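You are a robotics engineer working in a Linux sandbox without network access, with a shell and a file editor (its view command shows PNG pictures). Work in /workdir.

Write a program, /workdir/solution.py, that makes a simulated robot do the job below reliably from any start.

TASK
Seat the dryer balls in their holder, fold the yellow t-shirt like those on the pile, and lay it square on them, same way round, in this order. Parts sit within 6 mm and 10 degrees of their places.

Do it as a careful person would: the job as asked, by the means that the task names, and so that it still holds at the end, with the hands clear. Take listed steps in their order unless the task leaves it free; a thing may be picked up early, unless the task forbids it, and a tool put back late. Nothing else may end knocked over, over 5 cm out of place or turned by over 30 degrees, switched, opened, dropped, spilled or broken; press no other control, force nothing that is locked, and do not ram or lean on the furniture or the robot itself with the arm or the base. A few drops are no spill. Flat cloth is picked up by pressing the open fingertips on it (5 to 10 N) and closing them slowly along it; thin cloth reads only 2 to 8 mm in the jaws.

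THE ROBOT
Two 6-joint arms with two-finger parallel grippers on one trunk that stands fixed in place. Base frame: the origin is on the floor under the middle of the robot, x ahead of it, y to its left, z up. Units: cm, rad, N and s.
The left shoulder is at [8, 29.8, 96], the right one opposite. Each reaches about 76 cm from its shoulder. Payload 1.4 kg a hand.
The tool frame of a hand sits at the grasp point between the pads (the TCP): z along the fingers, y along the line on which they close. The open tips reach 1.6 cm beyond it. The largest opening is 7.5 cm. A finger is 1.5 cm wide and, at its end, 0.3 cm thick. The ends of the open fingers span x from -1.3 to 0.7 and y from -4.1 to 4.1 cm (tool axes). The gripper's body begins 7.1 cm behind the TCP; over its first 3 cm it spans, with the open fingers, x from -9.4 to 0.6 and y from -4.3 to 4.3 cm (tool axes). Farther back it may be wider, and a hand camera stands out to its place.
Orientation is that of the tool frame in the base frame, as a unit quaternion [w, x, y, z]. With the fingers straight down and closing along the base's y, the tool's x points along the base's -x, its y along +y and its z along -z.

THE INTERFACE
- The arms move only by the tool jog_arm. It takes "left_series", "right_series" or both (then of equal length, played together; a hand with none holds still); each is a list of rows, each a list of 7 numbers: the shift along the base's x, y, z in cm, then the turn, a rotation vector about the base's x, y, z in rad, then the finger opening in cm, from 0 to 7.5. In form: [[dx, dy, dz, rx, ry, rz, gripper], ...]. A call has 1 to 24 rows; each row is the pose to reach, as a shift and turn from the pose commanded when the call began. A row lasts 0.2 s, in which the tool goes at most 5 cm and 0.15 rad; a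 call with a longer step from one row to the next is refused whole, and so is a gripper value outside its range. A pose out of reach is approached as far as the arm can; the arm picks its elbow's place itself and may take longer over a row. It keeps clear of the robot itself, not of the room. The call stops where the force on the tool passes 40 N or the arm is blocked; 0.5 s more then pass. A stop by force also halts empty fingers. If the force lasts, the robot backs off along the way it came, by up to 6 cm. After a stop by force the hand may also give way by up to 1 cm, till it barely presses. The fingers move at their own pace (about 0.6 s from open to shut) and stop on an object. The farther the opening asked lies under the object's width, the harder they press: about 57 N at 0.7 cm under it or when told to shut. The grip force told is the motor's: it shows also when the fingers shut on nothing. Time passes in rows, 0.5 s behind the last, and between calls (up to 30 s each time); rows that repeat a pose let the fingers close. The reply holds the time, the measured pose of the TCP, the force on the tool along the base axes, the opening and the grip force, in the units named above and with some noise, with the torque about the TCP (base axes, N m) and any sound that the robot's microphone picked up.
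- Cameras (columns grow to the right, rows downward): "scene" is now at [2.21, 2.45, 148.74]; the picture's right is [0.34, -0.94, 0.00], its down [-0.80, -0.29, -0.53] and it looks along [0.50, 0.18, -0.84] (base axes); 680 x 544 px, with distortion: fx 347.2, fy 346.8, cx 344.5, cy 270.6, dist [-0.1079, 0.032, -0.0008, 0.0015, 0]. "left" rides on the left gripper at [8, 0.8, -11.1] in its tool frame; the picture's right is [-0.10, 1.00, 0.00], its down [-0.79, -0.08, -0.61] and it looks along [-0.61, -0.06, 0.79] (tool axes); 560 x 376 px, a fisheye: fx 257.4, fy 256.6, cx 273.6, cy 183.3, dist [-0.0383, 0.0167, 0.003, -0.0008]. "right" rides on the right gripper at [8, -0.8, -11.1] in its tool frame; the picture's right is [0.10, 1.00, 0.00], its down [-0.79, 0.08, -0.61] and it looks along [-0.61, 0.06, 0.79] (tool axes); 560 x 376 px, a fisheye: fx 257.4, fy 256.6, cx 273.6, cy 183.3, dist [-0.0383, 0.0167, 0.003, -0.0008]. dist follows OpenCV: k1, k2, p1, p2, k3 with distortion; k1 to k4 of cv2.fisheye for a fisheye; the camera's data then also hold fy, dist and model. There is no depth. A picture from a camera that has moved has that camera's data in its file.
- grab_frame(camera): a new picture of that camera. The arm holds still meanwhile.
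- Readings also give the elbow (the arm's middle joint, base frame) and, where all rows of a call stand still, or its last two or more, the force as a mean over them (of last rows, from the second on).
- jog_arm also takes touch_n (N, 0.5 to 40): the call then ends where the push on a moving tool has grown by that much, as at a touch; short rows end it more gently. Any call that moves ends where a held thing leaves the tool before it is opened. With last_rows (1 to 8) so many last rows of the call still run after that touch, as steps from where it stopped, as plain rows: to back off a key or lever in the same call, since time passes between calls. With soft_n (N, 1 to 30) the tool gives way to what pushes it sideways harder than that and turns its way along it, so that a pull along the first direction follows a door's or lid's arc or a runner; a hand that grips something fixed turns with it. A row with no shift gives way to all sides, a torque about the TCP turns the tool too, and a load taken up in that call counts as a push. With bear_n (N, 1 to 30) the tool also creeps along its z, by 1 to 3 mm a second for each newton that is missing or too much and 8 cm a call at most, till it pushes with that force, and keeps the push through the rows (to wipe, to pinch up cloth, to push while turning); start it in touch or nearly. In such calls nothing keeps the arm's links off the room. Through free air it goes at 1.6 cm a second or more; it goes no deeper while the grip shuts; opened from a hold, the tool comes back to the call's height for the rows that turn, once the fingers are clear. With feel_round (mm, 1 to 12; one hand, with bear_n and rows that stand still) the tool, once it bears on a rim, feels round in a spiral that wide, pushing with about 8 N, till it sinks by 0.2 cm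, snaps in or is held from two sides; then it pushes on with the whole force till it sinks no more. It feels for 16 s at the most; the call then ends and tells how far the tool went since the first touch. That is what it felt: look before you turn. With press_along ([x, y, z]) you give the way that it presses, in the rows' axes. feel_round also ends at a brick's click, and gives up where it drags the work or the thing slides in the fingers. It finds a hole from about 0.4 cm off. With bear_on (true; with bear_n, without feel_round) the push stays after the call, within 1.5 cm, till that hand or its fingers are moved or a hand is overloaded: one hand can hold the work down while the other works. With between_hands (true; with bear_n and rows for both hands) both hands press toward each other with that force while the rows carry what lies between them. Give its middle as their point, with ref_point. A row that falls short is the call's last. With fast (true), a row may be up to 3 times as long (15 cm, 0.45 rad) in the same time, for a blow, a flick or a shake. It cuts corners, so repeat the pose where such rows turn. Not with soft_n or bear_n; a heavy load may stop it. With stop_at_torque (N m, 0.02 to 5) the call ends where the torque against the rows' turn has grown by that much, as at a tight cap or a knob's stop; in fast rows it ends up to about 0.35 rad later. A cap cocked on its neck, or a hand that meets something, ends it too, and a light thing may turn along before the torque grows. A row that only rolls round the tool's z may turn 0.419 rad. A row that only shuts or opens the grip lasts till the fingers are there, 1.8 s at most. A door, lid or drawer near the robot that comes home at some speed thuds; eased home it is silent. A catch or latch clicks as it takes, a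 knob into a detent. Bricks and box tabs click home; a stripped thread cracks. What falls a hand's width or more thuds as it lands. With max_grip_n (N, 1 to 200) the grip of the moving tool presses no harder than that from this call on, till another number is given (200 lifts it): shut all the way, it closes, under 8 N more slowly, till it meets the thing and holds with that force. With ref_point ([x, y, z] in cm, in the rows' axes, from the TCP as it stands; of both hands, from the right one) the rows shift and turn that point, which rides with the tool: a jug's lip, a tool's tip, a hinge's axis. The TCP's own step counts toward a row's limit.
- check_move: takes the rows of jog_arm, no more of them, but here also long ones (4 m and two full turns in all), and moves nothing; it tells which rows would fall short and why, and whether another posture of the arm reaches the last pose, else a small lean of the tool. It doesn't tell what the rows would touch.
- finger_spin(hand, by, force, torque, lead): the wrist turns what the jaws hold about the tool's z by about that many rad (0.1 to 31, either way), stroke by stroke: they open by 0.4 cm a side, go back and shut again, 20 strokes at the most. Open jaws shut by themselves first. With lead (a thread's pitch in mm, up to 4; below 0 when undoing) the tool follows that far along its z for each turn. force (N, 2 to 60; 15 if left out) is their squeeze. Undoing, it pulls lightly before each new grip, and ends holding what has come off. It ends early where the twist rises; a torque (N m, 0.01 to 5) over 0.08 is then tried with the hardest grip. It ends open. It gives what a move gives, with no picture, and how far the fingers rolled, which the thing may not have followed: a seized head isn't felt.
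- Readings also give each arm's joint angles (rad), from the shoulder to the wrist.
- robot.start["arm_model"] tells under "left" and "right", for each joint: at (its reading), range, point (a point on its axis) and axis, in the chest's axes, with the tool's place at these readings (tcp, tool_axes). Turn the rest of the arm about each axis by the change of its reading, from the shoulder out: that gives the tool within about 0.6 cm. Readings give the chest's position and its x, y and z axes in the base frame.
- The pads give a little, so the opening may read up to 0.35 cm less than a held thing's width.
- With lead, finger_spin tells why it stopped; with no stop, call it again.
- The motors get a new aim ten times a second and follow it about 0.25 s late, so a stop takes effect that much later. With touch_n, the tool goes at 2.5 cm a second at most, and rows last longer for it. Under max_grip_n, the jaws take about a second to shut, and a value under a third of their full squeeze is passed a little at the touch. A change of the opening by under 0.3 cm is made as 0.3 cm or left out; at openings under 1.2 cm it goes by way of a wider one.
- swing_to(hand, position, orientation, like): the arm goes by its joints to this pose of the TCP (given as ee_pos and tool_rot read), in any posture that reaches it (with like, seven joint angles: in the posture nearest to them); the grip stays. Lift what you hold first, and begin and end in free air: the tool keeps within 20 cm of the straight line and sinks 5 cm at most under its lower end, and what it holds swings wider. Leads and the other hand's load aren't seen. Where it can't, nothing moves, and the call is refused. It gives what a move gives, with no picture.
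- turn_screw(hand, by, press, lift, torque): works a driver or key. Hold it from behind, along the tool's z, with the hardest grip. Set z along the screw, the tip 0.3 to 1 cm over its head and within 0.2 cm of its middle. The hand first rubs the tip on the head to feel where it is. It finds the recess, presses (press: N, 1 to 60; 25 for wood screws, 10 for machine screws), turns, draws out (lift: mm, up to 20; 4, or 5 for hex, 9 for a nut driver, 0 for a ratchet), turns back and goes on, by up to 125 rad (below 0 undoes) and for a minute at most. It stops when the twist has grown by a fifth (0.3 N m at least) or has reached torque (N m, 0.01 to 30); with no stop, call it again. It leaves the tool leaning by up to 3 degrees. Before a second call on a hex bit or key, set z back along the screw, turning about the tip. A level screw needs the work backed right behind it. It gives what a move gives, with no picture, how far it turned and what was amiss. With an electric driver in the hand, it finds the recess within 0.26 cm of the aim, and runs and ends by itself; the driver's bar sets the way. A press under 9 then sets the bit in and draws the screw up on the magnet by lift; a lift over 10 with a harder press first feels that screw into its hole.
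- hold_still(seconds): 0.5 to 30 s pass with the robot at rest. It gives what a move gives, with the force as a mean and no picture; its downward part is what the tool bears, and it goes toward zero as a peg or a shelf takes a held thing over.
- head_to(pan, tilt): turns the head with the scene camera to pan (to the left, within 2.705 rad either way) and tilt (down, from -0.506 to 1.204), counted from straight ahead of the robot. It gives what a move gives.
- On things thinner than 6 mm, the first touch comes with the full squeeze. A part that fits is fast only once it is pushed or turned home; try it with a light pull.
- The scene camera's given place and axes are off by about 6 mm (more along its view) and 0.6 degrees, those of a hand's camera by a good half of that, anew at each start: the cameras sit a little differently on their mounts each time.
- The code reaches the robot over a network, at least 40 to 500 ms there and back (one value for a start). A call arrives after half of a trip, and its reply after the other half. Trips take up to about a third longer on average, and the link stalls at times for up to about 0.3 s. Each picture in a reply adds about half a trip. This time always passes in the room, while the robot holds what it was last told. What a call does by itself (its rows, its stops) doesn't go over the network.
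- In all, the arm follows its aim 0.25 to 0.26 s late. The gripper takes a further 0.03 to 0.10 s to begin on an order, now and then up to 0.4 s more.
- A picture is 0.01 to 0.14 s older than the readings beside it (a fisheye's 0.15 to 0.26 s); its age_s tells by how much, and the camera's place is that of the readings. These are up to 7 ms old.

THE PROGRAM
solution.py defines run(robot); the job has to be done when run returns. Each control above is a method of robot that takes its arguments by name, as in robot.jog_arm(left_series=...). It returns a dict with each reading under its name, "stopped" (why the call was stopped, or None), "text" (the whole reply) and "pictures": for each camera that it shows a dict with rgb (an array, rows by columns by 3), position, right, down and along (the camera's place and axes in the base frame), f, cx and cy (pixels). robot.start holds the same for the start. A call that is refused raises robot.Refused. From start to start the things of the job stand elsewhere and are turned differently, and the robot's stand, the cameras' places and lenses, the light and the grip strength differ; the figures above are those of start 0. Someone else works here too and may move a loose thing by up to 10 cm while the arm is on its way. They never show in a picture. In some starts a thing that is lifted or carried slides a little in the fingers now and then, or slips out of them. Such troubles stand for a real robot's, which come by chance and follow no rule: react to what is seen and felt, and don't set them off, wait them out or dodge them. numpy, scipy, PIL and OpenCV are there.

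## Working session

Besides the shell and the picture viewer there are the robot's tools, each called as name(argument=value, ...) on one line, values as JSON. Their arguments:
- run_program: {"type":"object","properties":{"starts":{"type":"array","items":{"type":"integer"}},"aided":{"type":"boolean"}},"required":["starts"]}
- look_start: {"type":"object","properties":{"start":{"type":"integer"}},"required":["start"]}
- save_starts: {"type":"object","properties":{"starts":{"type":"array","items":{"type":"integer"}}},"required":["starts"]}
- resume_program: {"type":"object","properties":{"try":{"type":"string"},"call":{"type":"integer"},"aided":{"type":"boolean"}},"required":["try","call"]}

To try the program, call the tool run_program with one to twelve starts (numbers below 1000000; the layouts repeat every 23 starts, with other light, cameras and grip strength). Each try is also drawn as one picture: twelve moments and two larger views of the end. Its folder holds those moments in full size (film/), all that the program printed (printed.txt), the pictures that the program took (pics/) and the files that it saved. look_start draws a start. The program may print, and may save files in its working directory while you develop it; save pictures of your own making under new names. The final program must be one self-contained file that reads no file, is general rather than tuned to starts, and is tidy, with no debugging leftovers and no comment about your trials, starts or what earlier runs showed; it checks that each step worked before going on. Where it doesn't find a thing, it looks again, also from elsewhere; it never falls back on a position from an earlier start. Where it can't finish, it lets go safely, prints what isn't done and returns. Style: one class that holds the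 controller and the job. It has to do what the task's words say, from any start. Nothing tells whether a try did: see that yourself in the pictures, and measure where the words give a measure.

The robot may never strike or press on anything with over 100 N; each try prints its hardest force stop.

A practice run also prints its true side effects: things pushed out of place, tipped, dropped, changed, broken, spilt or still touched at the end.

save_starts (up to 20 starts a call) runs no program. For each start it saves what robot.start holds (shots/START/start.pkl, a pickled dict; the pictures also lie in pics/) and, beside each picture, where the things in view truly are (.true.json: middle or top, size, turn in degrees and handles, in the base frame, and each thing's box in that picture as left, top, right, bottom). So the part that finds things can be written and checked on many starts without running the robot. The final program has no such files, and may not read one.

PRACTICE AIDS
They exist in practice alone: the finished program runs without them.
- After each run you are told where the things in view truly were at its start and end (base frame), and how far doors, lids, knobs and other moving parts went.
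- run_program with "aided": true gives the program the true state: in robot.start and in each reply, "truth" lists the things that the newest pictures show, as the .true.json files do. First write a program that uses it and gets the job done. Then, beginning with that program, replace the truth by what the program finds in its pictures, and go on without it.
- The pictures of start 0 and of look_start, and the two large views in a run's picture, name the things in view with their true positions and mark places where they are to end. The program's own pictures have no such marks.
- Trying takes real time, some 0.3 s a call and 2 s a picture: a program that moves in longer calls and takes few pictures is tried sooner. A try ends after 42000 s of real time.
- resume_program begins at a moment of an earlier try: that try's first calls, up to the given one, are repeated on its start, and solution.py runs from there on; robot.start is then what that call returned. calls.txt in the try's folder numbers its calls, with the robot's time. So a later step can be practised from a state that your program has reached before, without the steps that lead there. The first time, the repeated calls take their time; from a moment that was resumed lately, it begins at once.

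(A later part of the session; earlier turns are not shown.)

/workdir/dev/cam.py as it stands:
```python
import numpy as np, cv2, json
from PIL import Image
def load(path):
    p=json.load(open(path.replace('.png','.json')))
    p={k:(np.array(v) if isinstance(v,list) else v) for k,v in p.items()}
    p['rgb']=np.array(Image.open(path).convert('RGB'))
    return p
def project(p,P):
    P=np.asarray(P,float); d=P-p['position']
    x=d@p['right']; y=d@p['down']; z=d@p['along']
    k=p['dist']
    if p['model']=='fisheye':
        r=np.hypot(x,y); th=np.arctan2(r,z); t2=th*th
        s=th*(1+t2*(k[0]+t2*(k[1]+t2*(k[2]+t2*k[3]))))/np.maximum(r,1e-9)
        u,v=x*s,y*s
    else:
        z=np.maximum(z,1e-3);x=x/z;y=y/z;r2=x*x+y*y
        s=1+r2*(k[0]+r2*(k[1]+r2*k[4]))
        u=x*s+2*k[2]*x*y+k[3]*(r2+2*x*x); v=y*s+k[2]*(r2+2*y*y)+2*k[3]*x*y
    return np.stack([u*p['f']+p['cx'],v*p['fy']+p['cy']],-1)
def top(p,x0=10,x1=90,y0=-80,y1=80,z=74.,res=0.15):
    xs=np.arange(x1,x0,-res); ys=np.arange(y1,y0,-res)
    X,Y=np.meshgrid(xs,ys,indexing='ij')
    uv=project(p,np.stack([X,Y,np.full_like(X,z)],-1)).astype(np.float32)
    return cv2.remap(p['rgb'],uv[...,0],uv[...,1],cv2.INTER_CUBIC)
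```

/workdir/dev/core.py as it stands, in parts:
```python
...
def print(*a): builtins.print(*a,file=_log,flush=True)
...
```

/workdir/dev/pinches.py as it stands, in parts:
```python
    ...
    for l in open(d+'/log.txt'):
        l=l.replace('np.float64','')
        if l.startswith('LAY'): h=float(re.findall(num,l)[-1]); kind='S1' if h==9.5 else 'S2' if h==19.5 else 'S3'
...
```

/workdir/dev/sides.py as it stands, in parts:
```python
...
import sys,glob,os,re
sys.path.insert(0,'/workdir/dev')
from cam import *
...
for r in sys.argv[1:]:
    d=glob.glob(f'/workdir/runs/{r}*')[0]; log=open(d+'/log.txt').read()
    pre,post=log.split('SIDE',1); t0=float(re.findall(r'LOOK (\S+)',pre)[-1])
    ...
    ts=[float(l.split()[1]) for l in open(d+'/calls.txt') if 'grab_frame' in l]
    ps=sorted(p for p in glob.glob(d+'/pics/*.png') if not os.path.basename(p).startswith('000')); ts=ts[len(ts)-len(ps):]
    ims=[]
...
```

View /tmp/a.png

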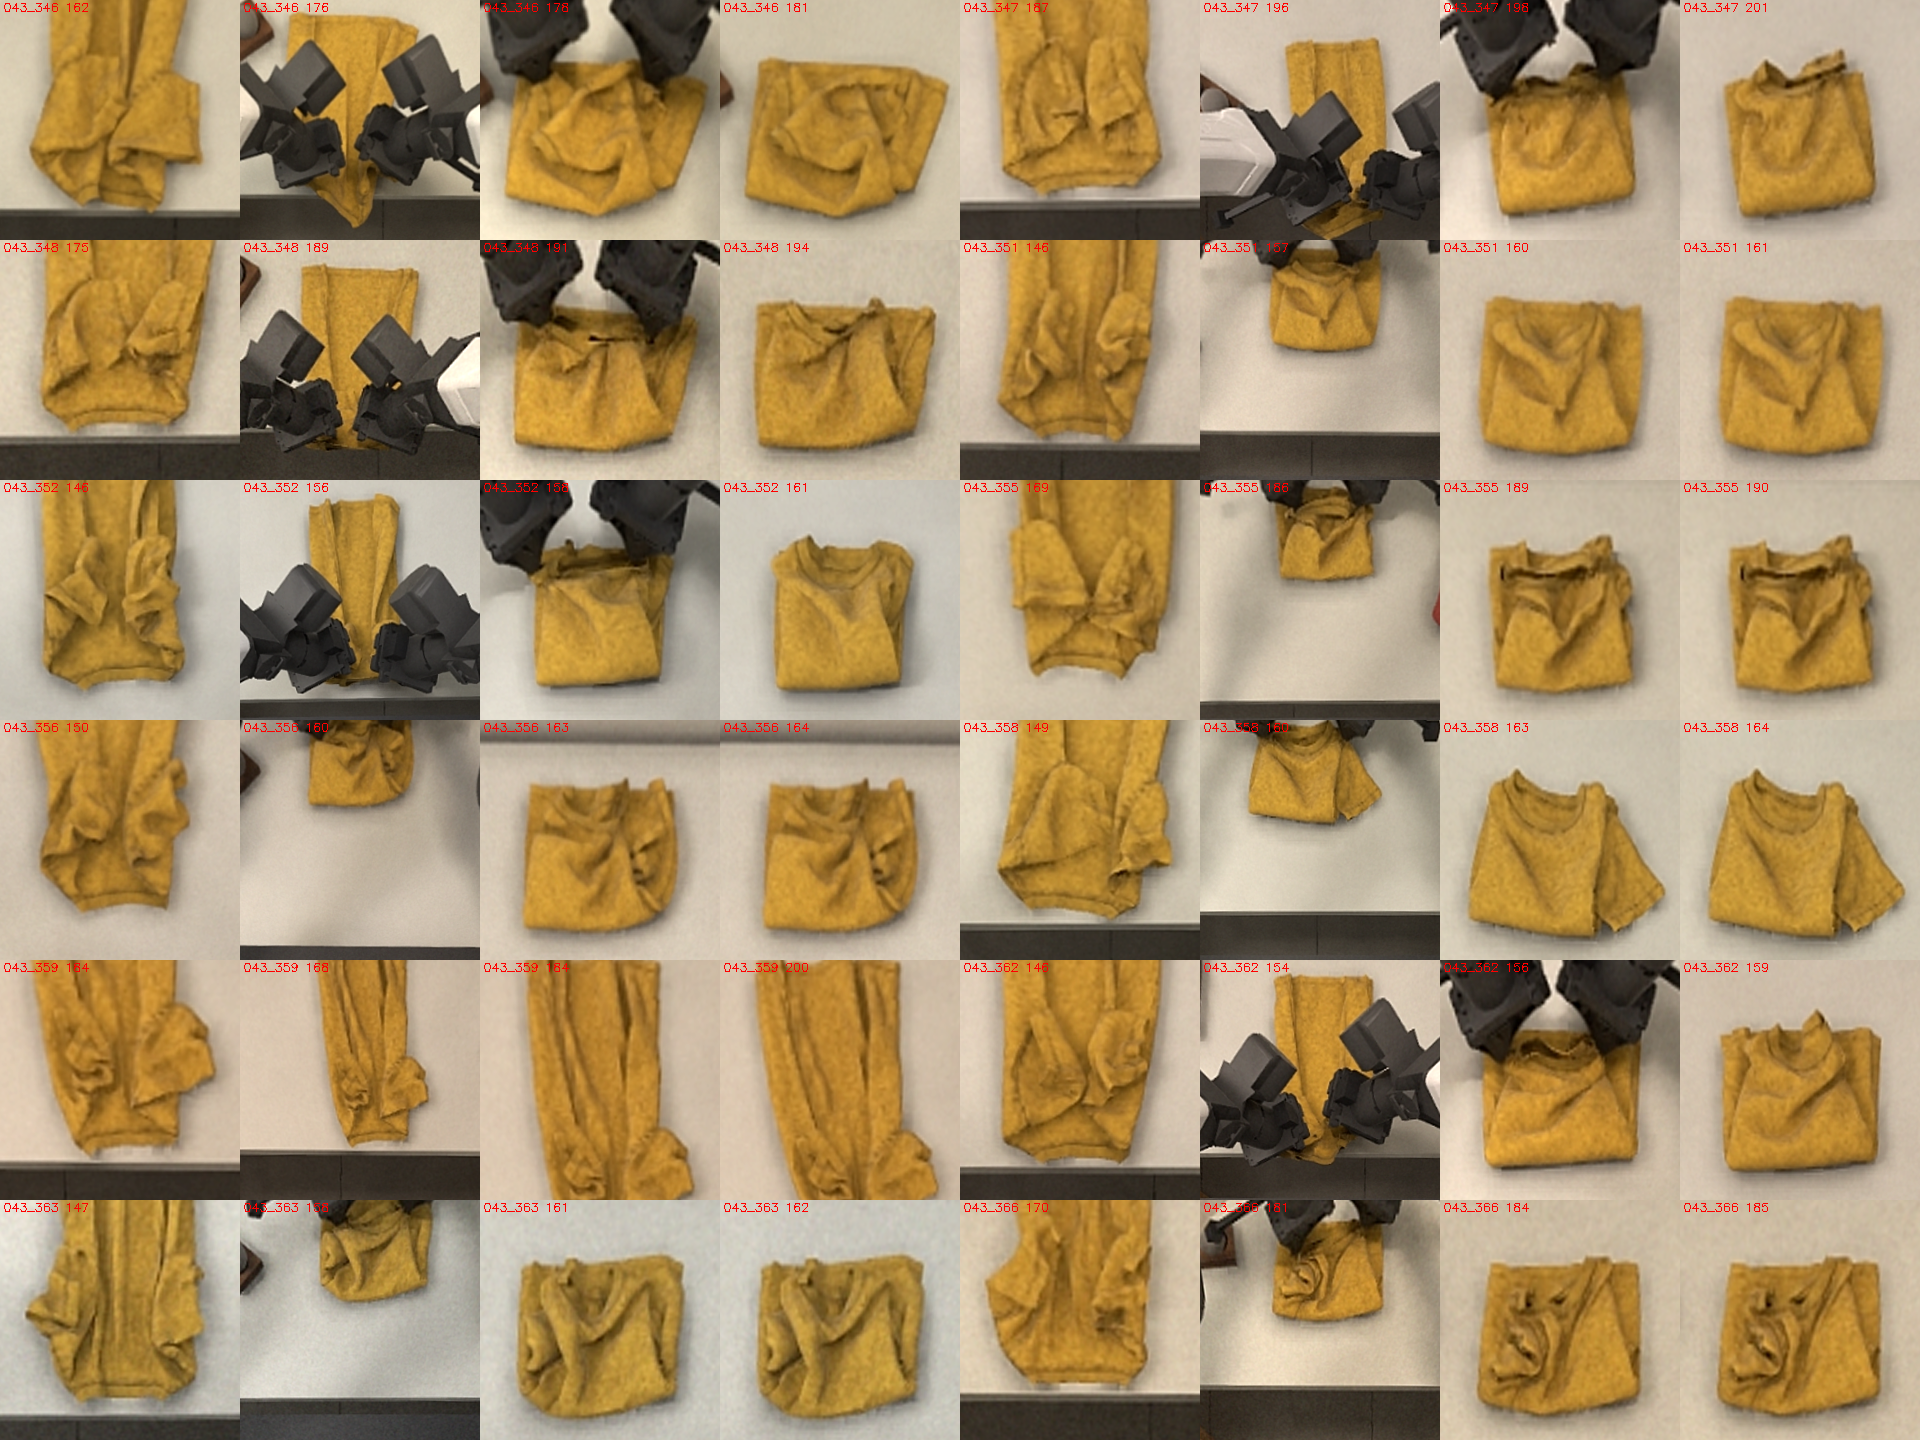

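```bash
cd /workdir; for r in 034 035 036 037 038 040 043_start352; do d=$(ls -d runs/${r}* | head -1); echo $d; grep -E '^LOOK|^SURVEY' $d/log.txt | awk '{printf "%s/%s ", $2, $3} END{print ""}'; head -3 $d/calls.txt | cut -c1-100; done; cat runs/043_start352/pics/180_scene.true.json 2>/dev/null | head -c 1500; ls runs/043_start352/pics | tail -5; ls dev/t*.py
```

```text
runs/034_start85
136.3/10 136.3/11 153.9/131 171.7/256 
1 2.8 s jog_arm
2 4.1 s head_to
3 4.2 s grab_frame
runs/035_start85
136.3/10 136.3/12 154.4/174 171.9/390 
1 2.8 s jog_arm
2 4.1 s head_to
3 4.2 s grab_frame
runs/036_start85
146.4/262 146.4/265 168.4/545 190.3/869 
1 2.8 s jog_arm
2 4.1 s head_to
3 4.2 s grab_frame
runs/037_start85
136.4/17 136.4/20 165.3/588 172.3/616 
1 2.8 s jog_arm
2 4.1 s head_to
3 4.2 s grab_frame
runs/038_start85
136.3/9 136.3/11 163.7/268 187.4/507 202.3/654 202.3/657 
1 2.8 s jog_arm
2 4.1 s head_to
3 4.2 s grab_frame
runs/040_start85
136.3/9 136.3/11 174.6/439 188.8/510 226.6/894 251.9/1126 275.2/1380 
1 2.8 s jog_arm
2 4.1 s head_to
3 4.2 s grab_frame
runs/043_start352
7.4/25 25.5/92 45.3/166 64.9/229 83.7/298 83.7/302 83.7/306 103.0/867 133.6/1508 156.7/1973 184.5/2346 220.2/3298 256.0/4016 284.4/4507 284.4/4510 308.6/5106 311.8/5182 317.5/5237 
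1 1.3 s head_to
2 4.4 s jog_arm
3 4.8 s grab_frame
175_scene.png
177_scene.json
177_scene.png
180_scene.json
180_scene.png
dev/t1.py
dev/t2.py
dev/t3.py
dev/t4.py
dev/t5.py
dev/tops.py
dev/tv.py
```

```bash
cd /workdir; python3 -c "
import json
for f in ['shots/7/pics/000_scene.true.json']:
    d=json.load(open(f)); d=d if isinstance(d,list) else d.get('things',d)
    for t in d:
        if 'shirt' in t['name']: print(t)
"; tail -8 runs/043_start352/log.txt | cut -c1-260; cat runs/043_start352/printed.txt | tail -3; ls runs/043_start352/film
```

```text
{'name': 'yellow t-shirt', 'centre': [44.9, -20.0, 76.4], 'corners': [[47.9, -8.1, 74.2], [36.2, -16.4, 74.2], [40.0, -28.3, 78.0], [56.1, -27.3, 74.4]], 'top_z': 81.0, 'own_corners': [[43.3, -17.8, 74.2], [39.2, -13.1, 74.3], [41.4, -12.4, 74.4], [50.3, -24.8, 74.1]], 'lies_open': 0.27, 'neck': [46.1, -8.1, 74.2], 'box': [369, 225, 461, 290]}
WATCH [1.5 0.3] 1.74 19.52 17.78 short 1.32 aside 0.84
  drawn True 311.8 [(array([ 36.1, -59.5,  80.6]), 0.2, [-0.4, 0.9, 0.5])]
LOOK 311.8 5182 area 320 [([43.3, -52.7, 79.9], [[52.5, -47.0, 79.7], [53.5, -57.3, 79.2], [40.2, -58.2, 79.4], [44.5, -50.0, 78.8]], [50.6, -52.3, 78.8])]
  packet [ 45.5 -51.5] 5.89 L 20.16 W 18.28 fill 0.87
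WATCH [ 0.5 -0.4] 1.39 20.16 18.28 short 0.07 aside 0.68
LOOK 317.5 5237 area 315 [([43.4, -52.5, 79.9], [[52.5, -47.0, 79.6], [53.5, -57.3, 79.2], [40.4, -58.1, 79.7], [44.5, -49.9, 78.8]], [50.6, -52.3, 78.6])]
  packet [ 45.5 -51.6] 5.92 L 19.42 W 18.45 fill 0.88
RESULT [ 0.5 -0.5] 1.42 19.42 18.45
Done.
00_0s.png
01_31s.png
02_51s.png
03_84s.png
04_103s.png
05_141s.png
06_175s.png
07_232s.png
08_271s.png
09_303s.png
10_309s.png
11_318s.png
```

View /workdir/runs/043_start351/film.png

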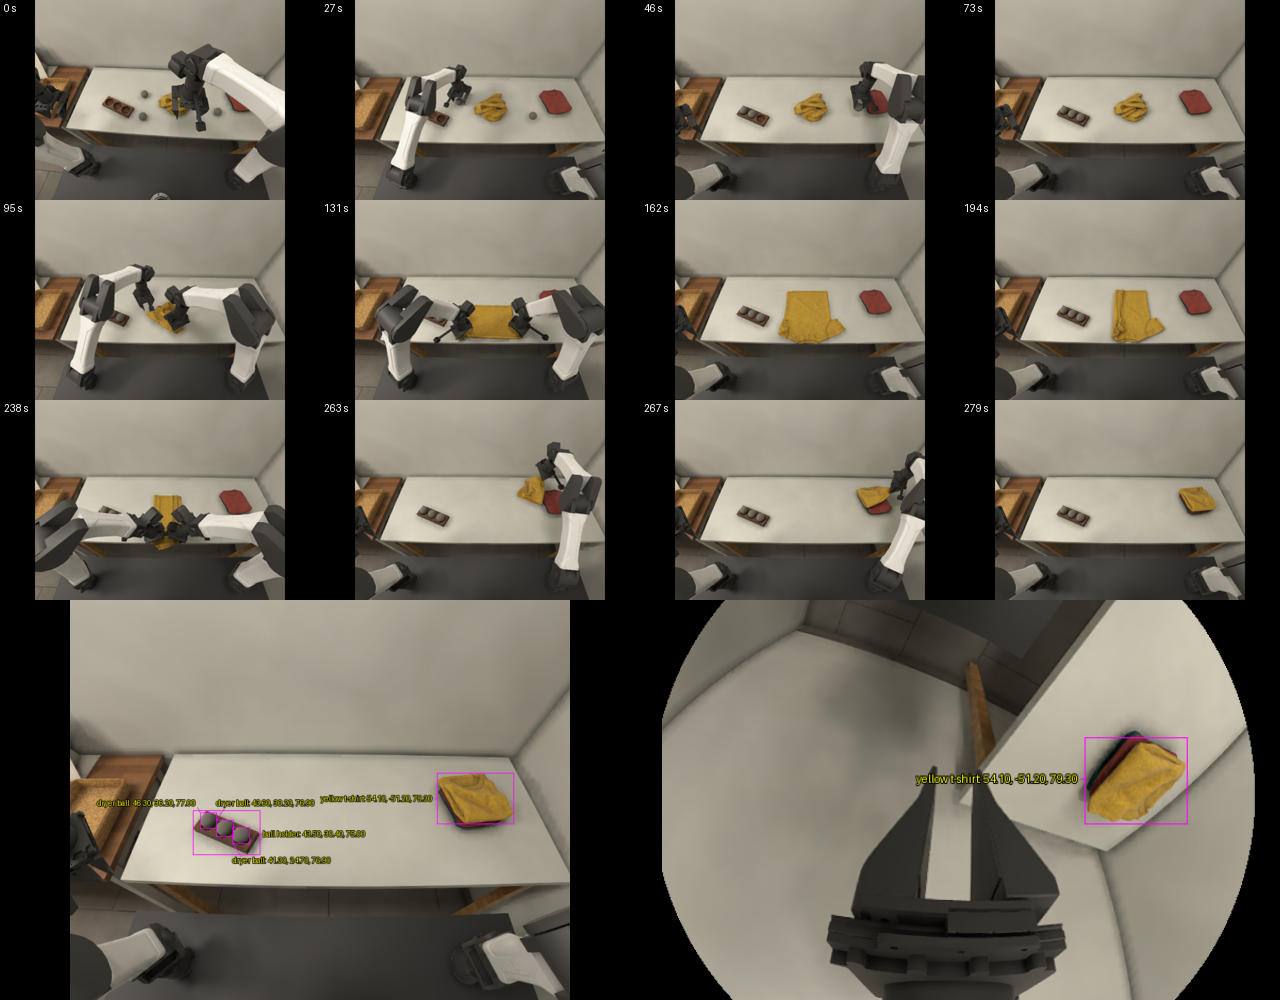

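```bash
cd /workdir; for s in 355 356 358 359 362 366 348 346; do echo == $s; awk '/^HALF/{f=1} /^SURVEY/{f=0} f' runs/043_start$s/log.txt | grep -E 'shift|touch |closed' | sed 's/array//g; s/np.float64//g; s/  */ /g' | cut -c1-150 | head -12; done
```

```text
== 355
 shift left [ 0.5 -1.7] + [0. 0.9] n 135 cost 0.17
 touch left [30.6 9.8 74.9] target [30.7 9.6 74.3] goal [31.1 9.8] [-2.6, 4.5, 11.0]
 shift right no edge
 touch right [32.1 -2.4 74.4] target [31.7 -1.7 73.2] goal [32. -1.2] [-0.2, -5.7, 7.5]
 closed left 258.5 [28.5 10.4 74.5] [-6.7, 6.5, 19.5] 0.0
 closed right 258.5 [31.7 -1.1 74.3] [-1.3, -5.2, 6.6] 0.49
 shift left [ 0.5 -1.7] + [0.3 1.6] n 246 cost 0.39
 touch left [33. 10. 74.9] target [32.6 10.4 74.3] goal [32.9 11. ] [-0.3, 1.9, 4.7]
 shift right no edge
 touch right [32.5 -0.3 74.3] target [32.3 -0.6 73.5] goal [32.6 -0.1] [-3.1, -4.9, 10.4]
 closed left 284.5 [32.6 11.3 74.5] [-0.7, 0.9, 5.4] 0.0
 closed right 284.5 [33.3 0.5 74.4] [-1.3, -1.5, 6.4] 0.38
== 356
 shift left [ 0.6 -0.7] + [-0.1 -0.8] n 92 cost 0.13
 touch left [32. 3.4 75. ] target [31.5 4.1 74.3] goal [31.6 2.9] [0.7, 0.6, 4.0]
 shift right no edge
 touch right [29.4 -6. 75. ] target [28.9 -6.6 74.3] goal [29.1 -6.1] [-1.4, -1.3, 7.0]
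 closed left 249.2 [29.9 3.5 74.7] [-4.5, 4.3, 16.3] 0.22
 closed right 249.2 [27.4 -6.8 74.6] [-5.5, -4.7, 14.9] 0.3
== 358
 shift left [-0.1 -0.3] + [-0.6 0.5] n 155 cost 0.16
 touch left [32. 7.6 74.9] target [31.8 7.8 74. ] goal [31.5 7.8] [-3.2, 2.7, 9.8]
 shift right [-0.4 -0.3] + [-1.2 0. ] n 95 cost 0.52
 touch right [28.9 -5.5 74.4] target [29. -5.6 73.5] goal [29.3 -5.1] [-4.3, -5.6, 16.4]
 closed left 231.3 [32.5 7.4 74.9] [-0.6, 1.1, 8.0] 0.39
 closed right 231.3 [27.9 -5. 74.2] [-6.6, -5.0, 17.2] 0.14
== 359
 shift left [-0.5 0.5] + [ 0. -1.] n 161 cost 0.52
 touch left [33.1 4.9 75. ] target [33.1 5. 74.3] goal [33.4 4.5] [-2.9, 3.5, 8.9]
 shift right [0.3 0.5] + [-0.8 -0.7] n 49 cost 0.14
 touch right [35.6 -6.8 74.7] target [35.4 -7. 74. ] goal [34.5 -7.1] [-1.6, -0.6, 4.2]
 closed left 247.8 [32.6 4.7 75. ] [-6.1, 4.8, 15.4] 0.0
 closed right 247.8 [35.1 -6.8 74.6] [1.4, 0.2, 3.9] 0.0
 shift left [-0.5 0.5] + [ 0. -1.6] n 183 cost 0.52
 touch left [33.2 5.1 74.9] target [33.1 5. 74.3] goal [33.9 4. ] [-5.3, 2.6, 9.7]
 shift right [0.3 0.5] + [-0.7 -0.9] n 45 cost 0.14
 touch right [35.5 -7. 74.8] target [35.4 -7. 74.1] goal [34.6 -6.7] [-2.4, -1.7, 5.6]
 closed left 256.2 [32.9 4.1 74.9] [-11.9, 4.5, 26.3] 1.66
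 closed right 256.2 [35.6 -6.7 74.5] [0.4, -2.0, 6.5] 0.0
== 362
 shift left [-0.8 0.3] + [-0.4 0.2] n 150 cost 0.31
 touch left [29.4 7. 75. ] target [29.4 7.1 74.3] goal [29.3 6.7] [-4.0, 4.7, 16.5]
 shift right [0. 0.7] + [ 0.6 -0.6] n 47 cost 0.11
 touch right [32.5 -3.2 75. ] target [32.1 -3.8 74.3] goal [33. -3.8] [-0.6, -1.7, 5.3]
 closed left 301.2 [28.1 6.8 74.9] [-4.7, 4.4, 18.4] 0.73
 closed right 301.2 [33. -3.7 74.6] [0.1, 0.2, 3.6] 0.2
== 366
 shift left [ 0.6 -1.1] + [-1.3 -1.4] n 123 cost 0.36
 touch left [37.2 4.2 74.9] target [37. 4.3 74. ] goal [36.1 2.4] [-1.5, 1.6, 4.7]
 shift right [ 0.9 -0.9] + [ 0. -0.9] n 57 cost 0.11
 touch right [35.7 -7.6 74.4] target [35.5 -7.6 73.5] goal [35.8 -7.7] [-4.1, -4.0, 12.5]
 closed left 290.9 [36.5 2.4 75. ] [-1.0, 1.2, 7.1] 0.23
 closed right 290.9 [34.1 -7.9 74.3] [-6.1, -3.6, 14.0] 0.23
== 348
 shift left [-0.5 -0.9] + [-0.4 0.7] n 153 cost 0.18
 touch left [34.6 5.8 74.9] target [34.6 6. 74.3] goal [34.6 6. ] [-1.4, 2.2, 7.6]
 shift right [-0.4 -1. ] + [-0.2 0. ] n 52 cost 0.09
 touch right [34.5 -6.3 74.6] target [34.5 -6.3 74. ] goal [34.7 -5.8] [-2.4, -1.7, 7.9]
 closed left 316.7 [35.3 5.5 75. ] [-2.3, 1.2, 6.5] 0.0
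 closed right 316.7 [33.4 -5.9 74.4] [-4.2, -1.9, 12.1] 0.41
 shift left [-0.5 -0.9] + [-0.2 1. ] n 141 cost 0.26
 touch left [34.6 5.9 75.1] target [34.6 6. 74.3] goal [35.4 5.7] [-1.6, 2.4, 10.2]
 closed left 324.9 [35.1 5.6 74.8] [-5.7, 6.3, 12.6] 0.46
== 346
 shift left [-0.6 -0.3] + [0.5 0.5] n 145 cost 0.09
 touch left [31.6 1.7 74.6] target [31.4 1.9 74. ] goal [32.2 1.8] [-0.2, 1.1, 3.8]
 shift right [0.1 0.7] + [0.6 0.4] n 114 cost 0.37
 touch right [ 31.6 -10.6 75.1] target [ 31.6 -10.7 74.3] goal [32.4 -9.9] [-4.0, -4.4, 14.1]
 closed left 306.6 [32.9 1.5 74.6] [-0.3, 1.1, 5.6] 0.0
 closed right 306.6 [33.2 -9.5 75.3] [-0.7, -0.7, 10.1] 0.31
 shift left [-0.6 -0.3] + [0.5 0.3] n 160 cost 0.19
 touch left [31.4 1.8 74.8] target [31.4 1.9 74.1] goal [32.7 1.2] [-1.8, 2.4, 7.6]
 closed left 316.2 [33.2 0.5 74.8] [-1.1, 1.0, 9.1] 0.29
```

```bash
cd /workdir; cat dev/pinches.py; python3 dev/pinches.py 042 | tail -60; python3 dev/pinches.py 043 | tail -60
```

```text
import re,sys,glob,numpy as np
num=r'-?\d+\.?\d*(?:e-?\d+)?'
R=[]
for pat in sys.argv[1:]:
  for d in sorted(glob.glob(f'/workdir/runs/{pat}*')):
    kind='?'
    for l in open(d+'/log.txt'):
        l=l.replace('np.float64','')
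        if l.startswith('LAY'): h=float(re.findall(num,l)[-1]); kind='S1' if h==9.5 else 'S2' if h==19.5 else 'S3'
        for k in ('SLEEVE','CORNER','HALF','DRAG','CARRY'):
            if l.startswith(k): kind=k
        if l.startswith('  stance'): st=[list(map(int,m)) for m in re.findall(r'\((-?\d+), (\d+), (\d+)\)',l)]; i=0
        if l.startswith('  closed'):
            hand=l.split()[1]; v=list(map(float,re.findall(num,l))); s=st[min(i,len(st)-1)]; i+=1
            r=np.hypot(v[1]-6,v[2]-(30 if hand=='left' else -30))
            if v[-1]<3: R.append((kind,hand,s[0],s[1],r,v[3],v[4],v[5],v[6],v[7],d[-12:]))
for key,name in ((lambda r:r[0]+' '+r[1],'kind'),(lambda r:r[3],'tilt')):
    print(name,{k:f'{sum(r[9]<.08 for r in R if key(r)==k)}/{sum(1 for r in R if key(r)==k)}' for k in sorted({key(r) for r in R})})
for r in R:
    if r[9]<.08: print(r[10],r[0],r[1],'yaw',r[2],'tilt',r[3],'r',round(r[4]),'z',r[5],'F',r[6:9])
kind {'DRAG right': '0/11', 'HALF left': '10/23', 'HALF right': '4/20', 'S3 left': '1/65', 'S3 right': '0/66'}
tilt {0: '0/64', 10: '0/26', 20: '3/25', 28: '12/52', 36: '0/17', 43: '0/1'}
042_start324 HALF right yaw 78 tilt 28 r 36 z 74.0 F (-0.2, -1.6, 5.1)
042_start328 HALF right yaw 70 tilt 28 r 30 z 74.3 F (-4.2, -4.2, 15.1)
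042_start328 HALF right yaw 71 tilt 28 r 32 z 74.6 F (-0.7, -0.8, 7.0)
042_start330 HALF left yaw -72 tilt 28 r 38 z 74.5 F (0.2, 1.2, 4.3)
042_start330 HALF right yaw 78 tilt 28 r 27 z 74.3 F (-0.5, -1.8, 8.0)
042_start330 HALF left yaw -71 tilt 28 r 39 z 74.5 F (-0.8, 4.3, 13.2)
042_start334 S3 left yaw -15 tilt 28 r 61 z 75.2 F (0.9, -0.9, 5.3)
042_start334 HALF left yaw -73 tilt 20 r 44 z 75.1 F (-0.9, 1.6, 6.3)
042_start334 HALF left yaw 77 tilt 28 r 45 z 75.0 F (-1.1, 2.5, 8.4)
042_start334 HALF left yaw -74 tilt 20 r 45 z 75.0 F (-0.2, 1.3, 5.8)
042_start334 HALF left yaw 76 tilt 28 r 46 z 75.1 F (-0.9, 3.5, 6.9)
042_start338 HALF left yaw -72 tilt 20 r 36 z 74.5 F (-0.7, 0.6, 6.3)
042_start343 HALF left yaw -82 tilt 28 r 40 z 75.2 F (0.1, 1.4, 5.7)
042_start343 HALF left yaw 68 tilt 28 r 41 z 75.2 F (-1.6, 2.0, 8.0)
042_start343 HALF left yaw -81 tilt 28 r 41 z 75.2 F (-0.5, 1.9, 6.9)
kind {'DRAG right': '0/11', 'HALF left': '7/21', 'HALF right': '6/18', 'S3 left': '0/60', 'S3 right': '0/60'}
tilt {0: '0/61', 10: '0/31', 20: '5/22', 28: '8/45', 36: '0/11'}
043_start346 HALF left yaw -78 tilt 20 r 39 z 74.6 F (-0.3, 1.1, 5.6)
043_start348 HALF left yaw -77 tilt 28 r 38 z 75.0 F (-2.3, 1.2, 6.5)
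043_start355 HALF left yaw -76 tilt 28 r 30 z 74.5 F (-6.7, 6.5, 19.5)
043_start355 HALF left yaw -77 tilt 28 r 33 z 74.5 F (-0.7, 0.9, 5.4)
043_start359 HALF left yaw -71 tilt 28 r 37 z 75.0 F (-6.1, 4.8, 15.4)
043_start359 HALF right yaw 79 tilt 20 r 37 z 74.6 F (1.4, 0.2, 3.9)
043_start359 HALF right yaw 79 tilt 20 r 38 z 74.5 F (0.4, -2.0, 6.5)
043_start359 HALF left yaw -70 tilt 20 r 39 z 74.8 F (-4.0, 1.6, 9.8)
043_start359 HALF right yaw 80 tilt 28 r 39 z 74.6 F (-3.8, -3.1, 12.4)
043_start359 HALF right yaw 80 tilt 28 r 39 z 74.6 F (-7.9, -3.8, 19.3)
043_start359 HALF left yaw -70 tilt 20 r 41 z 75.0 F (-1.9, 0.9, 6.7)
043_start359 HALF right yaw 80 tilt 28 r 39 z 74.7 F (-3.6, -2.2, 11.3)
043_start359 HALF right yaw 80 tilt 28 r 39 z 74.6 F (-9.6, -5.0, 21.3)
```

```bash
cd /workdir; cat > dev/halfpinch.py <<'E'
import sys,glob,os,re
sys.path.insert(0,'/workdir/dev')
from cam import *
ims=[]
for d in [d for r in sys.argv[1:] for d in sorted(glob.glob(f'/workdir/runs/{r}*'))]:
    log=open(d+'/log.txt').read()
    if 'HALF' not in log: continue
    part=log[log.index('HALF'):].split('SURVEY')[0]
    ts=[float(l.split()[1]) for l in open(d+'/calls.txt') if 'grab_frame' in l]
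    ps=sorted(p for p in glob.glob(d+'/pics/*.png') if not os.path.basename(p).startswith('000')); ts=ts[len(ts)-len(ps):]
    for hand,t,o in re.findall(r'closed (\w+) (\S+) .* (\S+)\n',part)[:int(os.environ.get('N',2))]:
        p=[p for u,p in zip(ts,ps) if hand in os.path.basename(p) and u<float(t)][-1]
        im=np.array(Image.open(p).convert('RGB'))[90:290,160:400]; im=np.clip(im*(215/np.percentile(im,92)),0,255).astype(np.uint8); im=cv2.resize(im,(312,260))
        cv2.putText(im,f'{os.path.basename(d)[9:]} {hand} {o}',(3,14),0,0.55,(255,0,0) if float(o)<.08 else (0,0,255),2); ims.append(im)
C=6
while len(ims)%C: ims.append(ims[0]*0)
Image.fromarray(np.vstack([np.hstack(ims[i:i+C]) for i in range(0,len(ims),C)])).save('/tmp/a.png')
E
python3 dev/halfpinch.py 043
```

```text
(no output)
```

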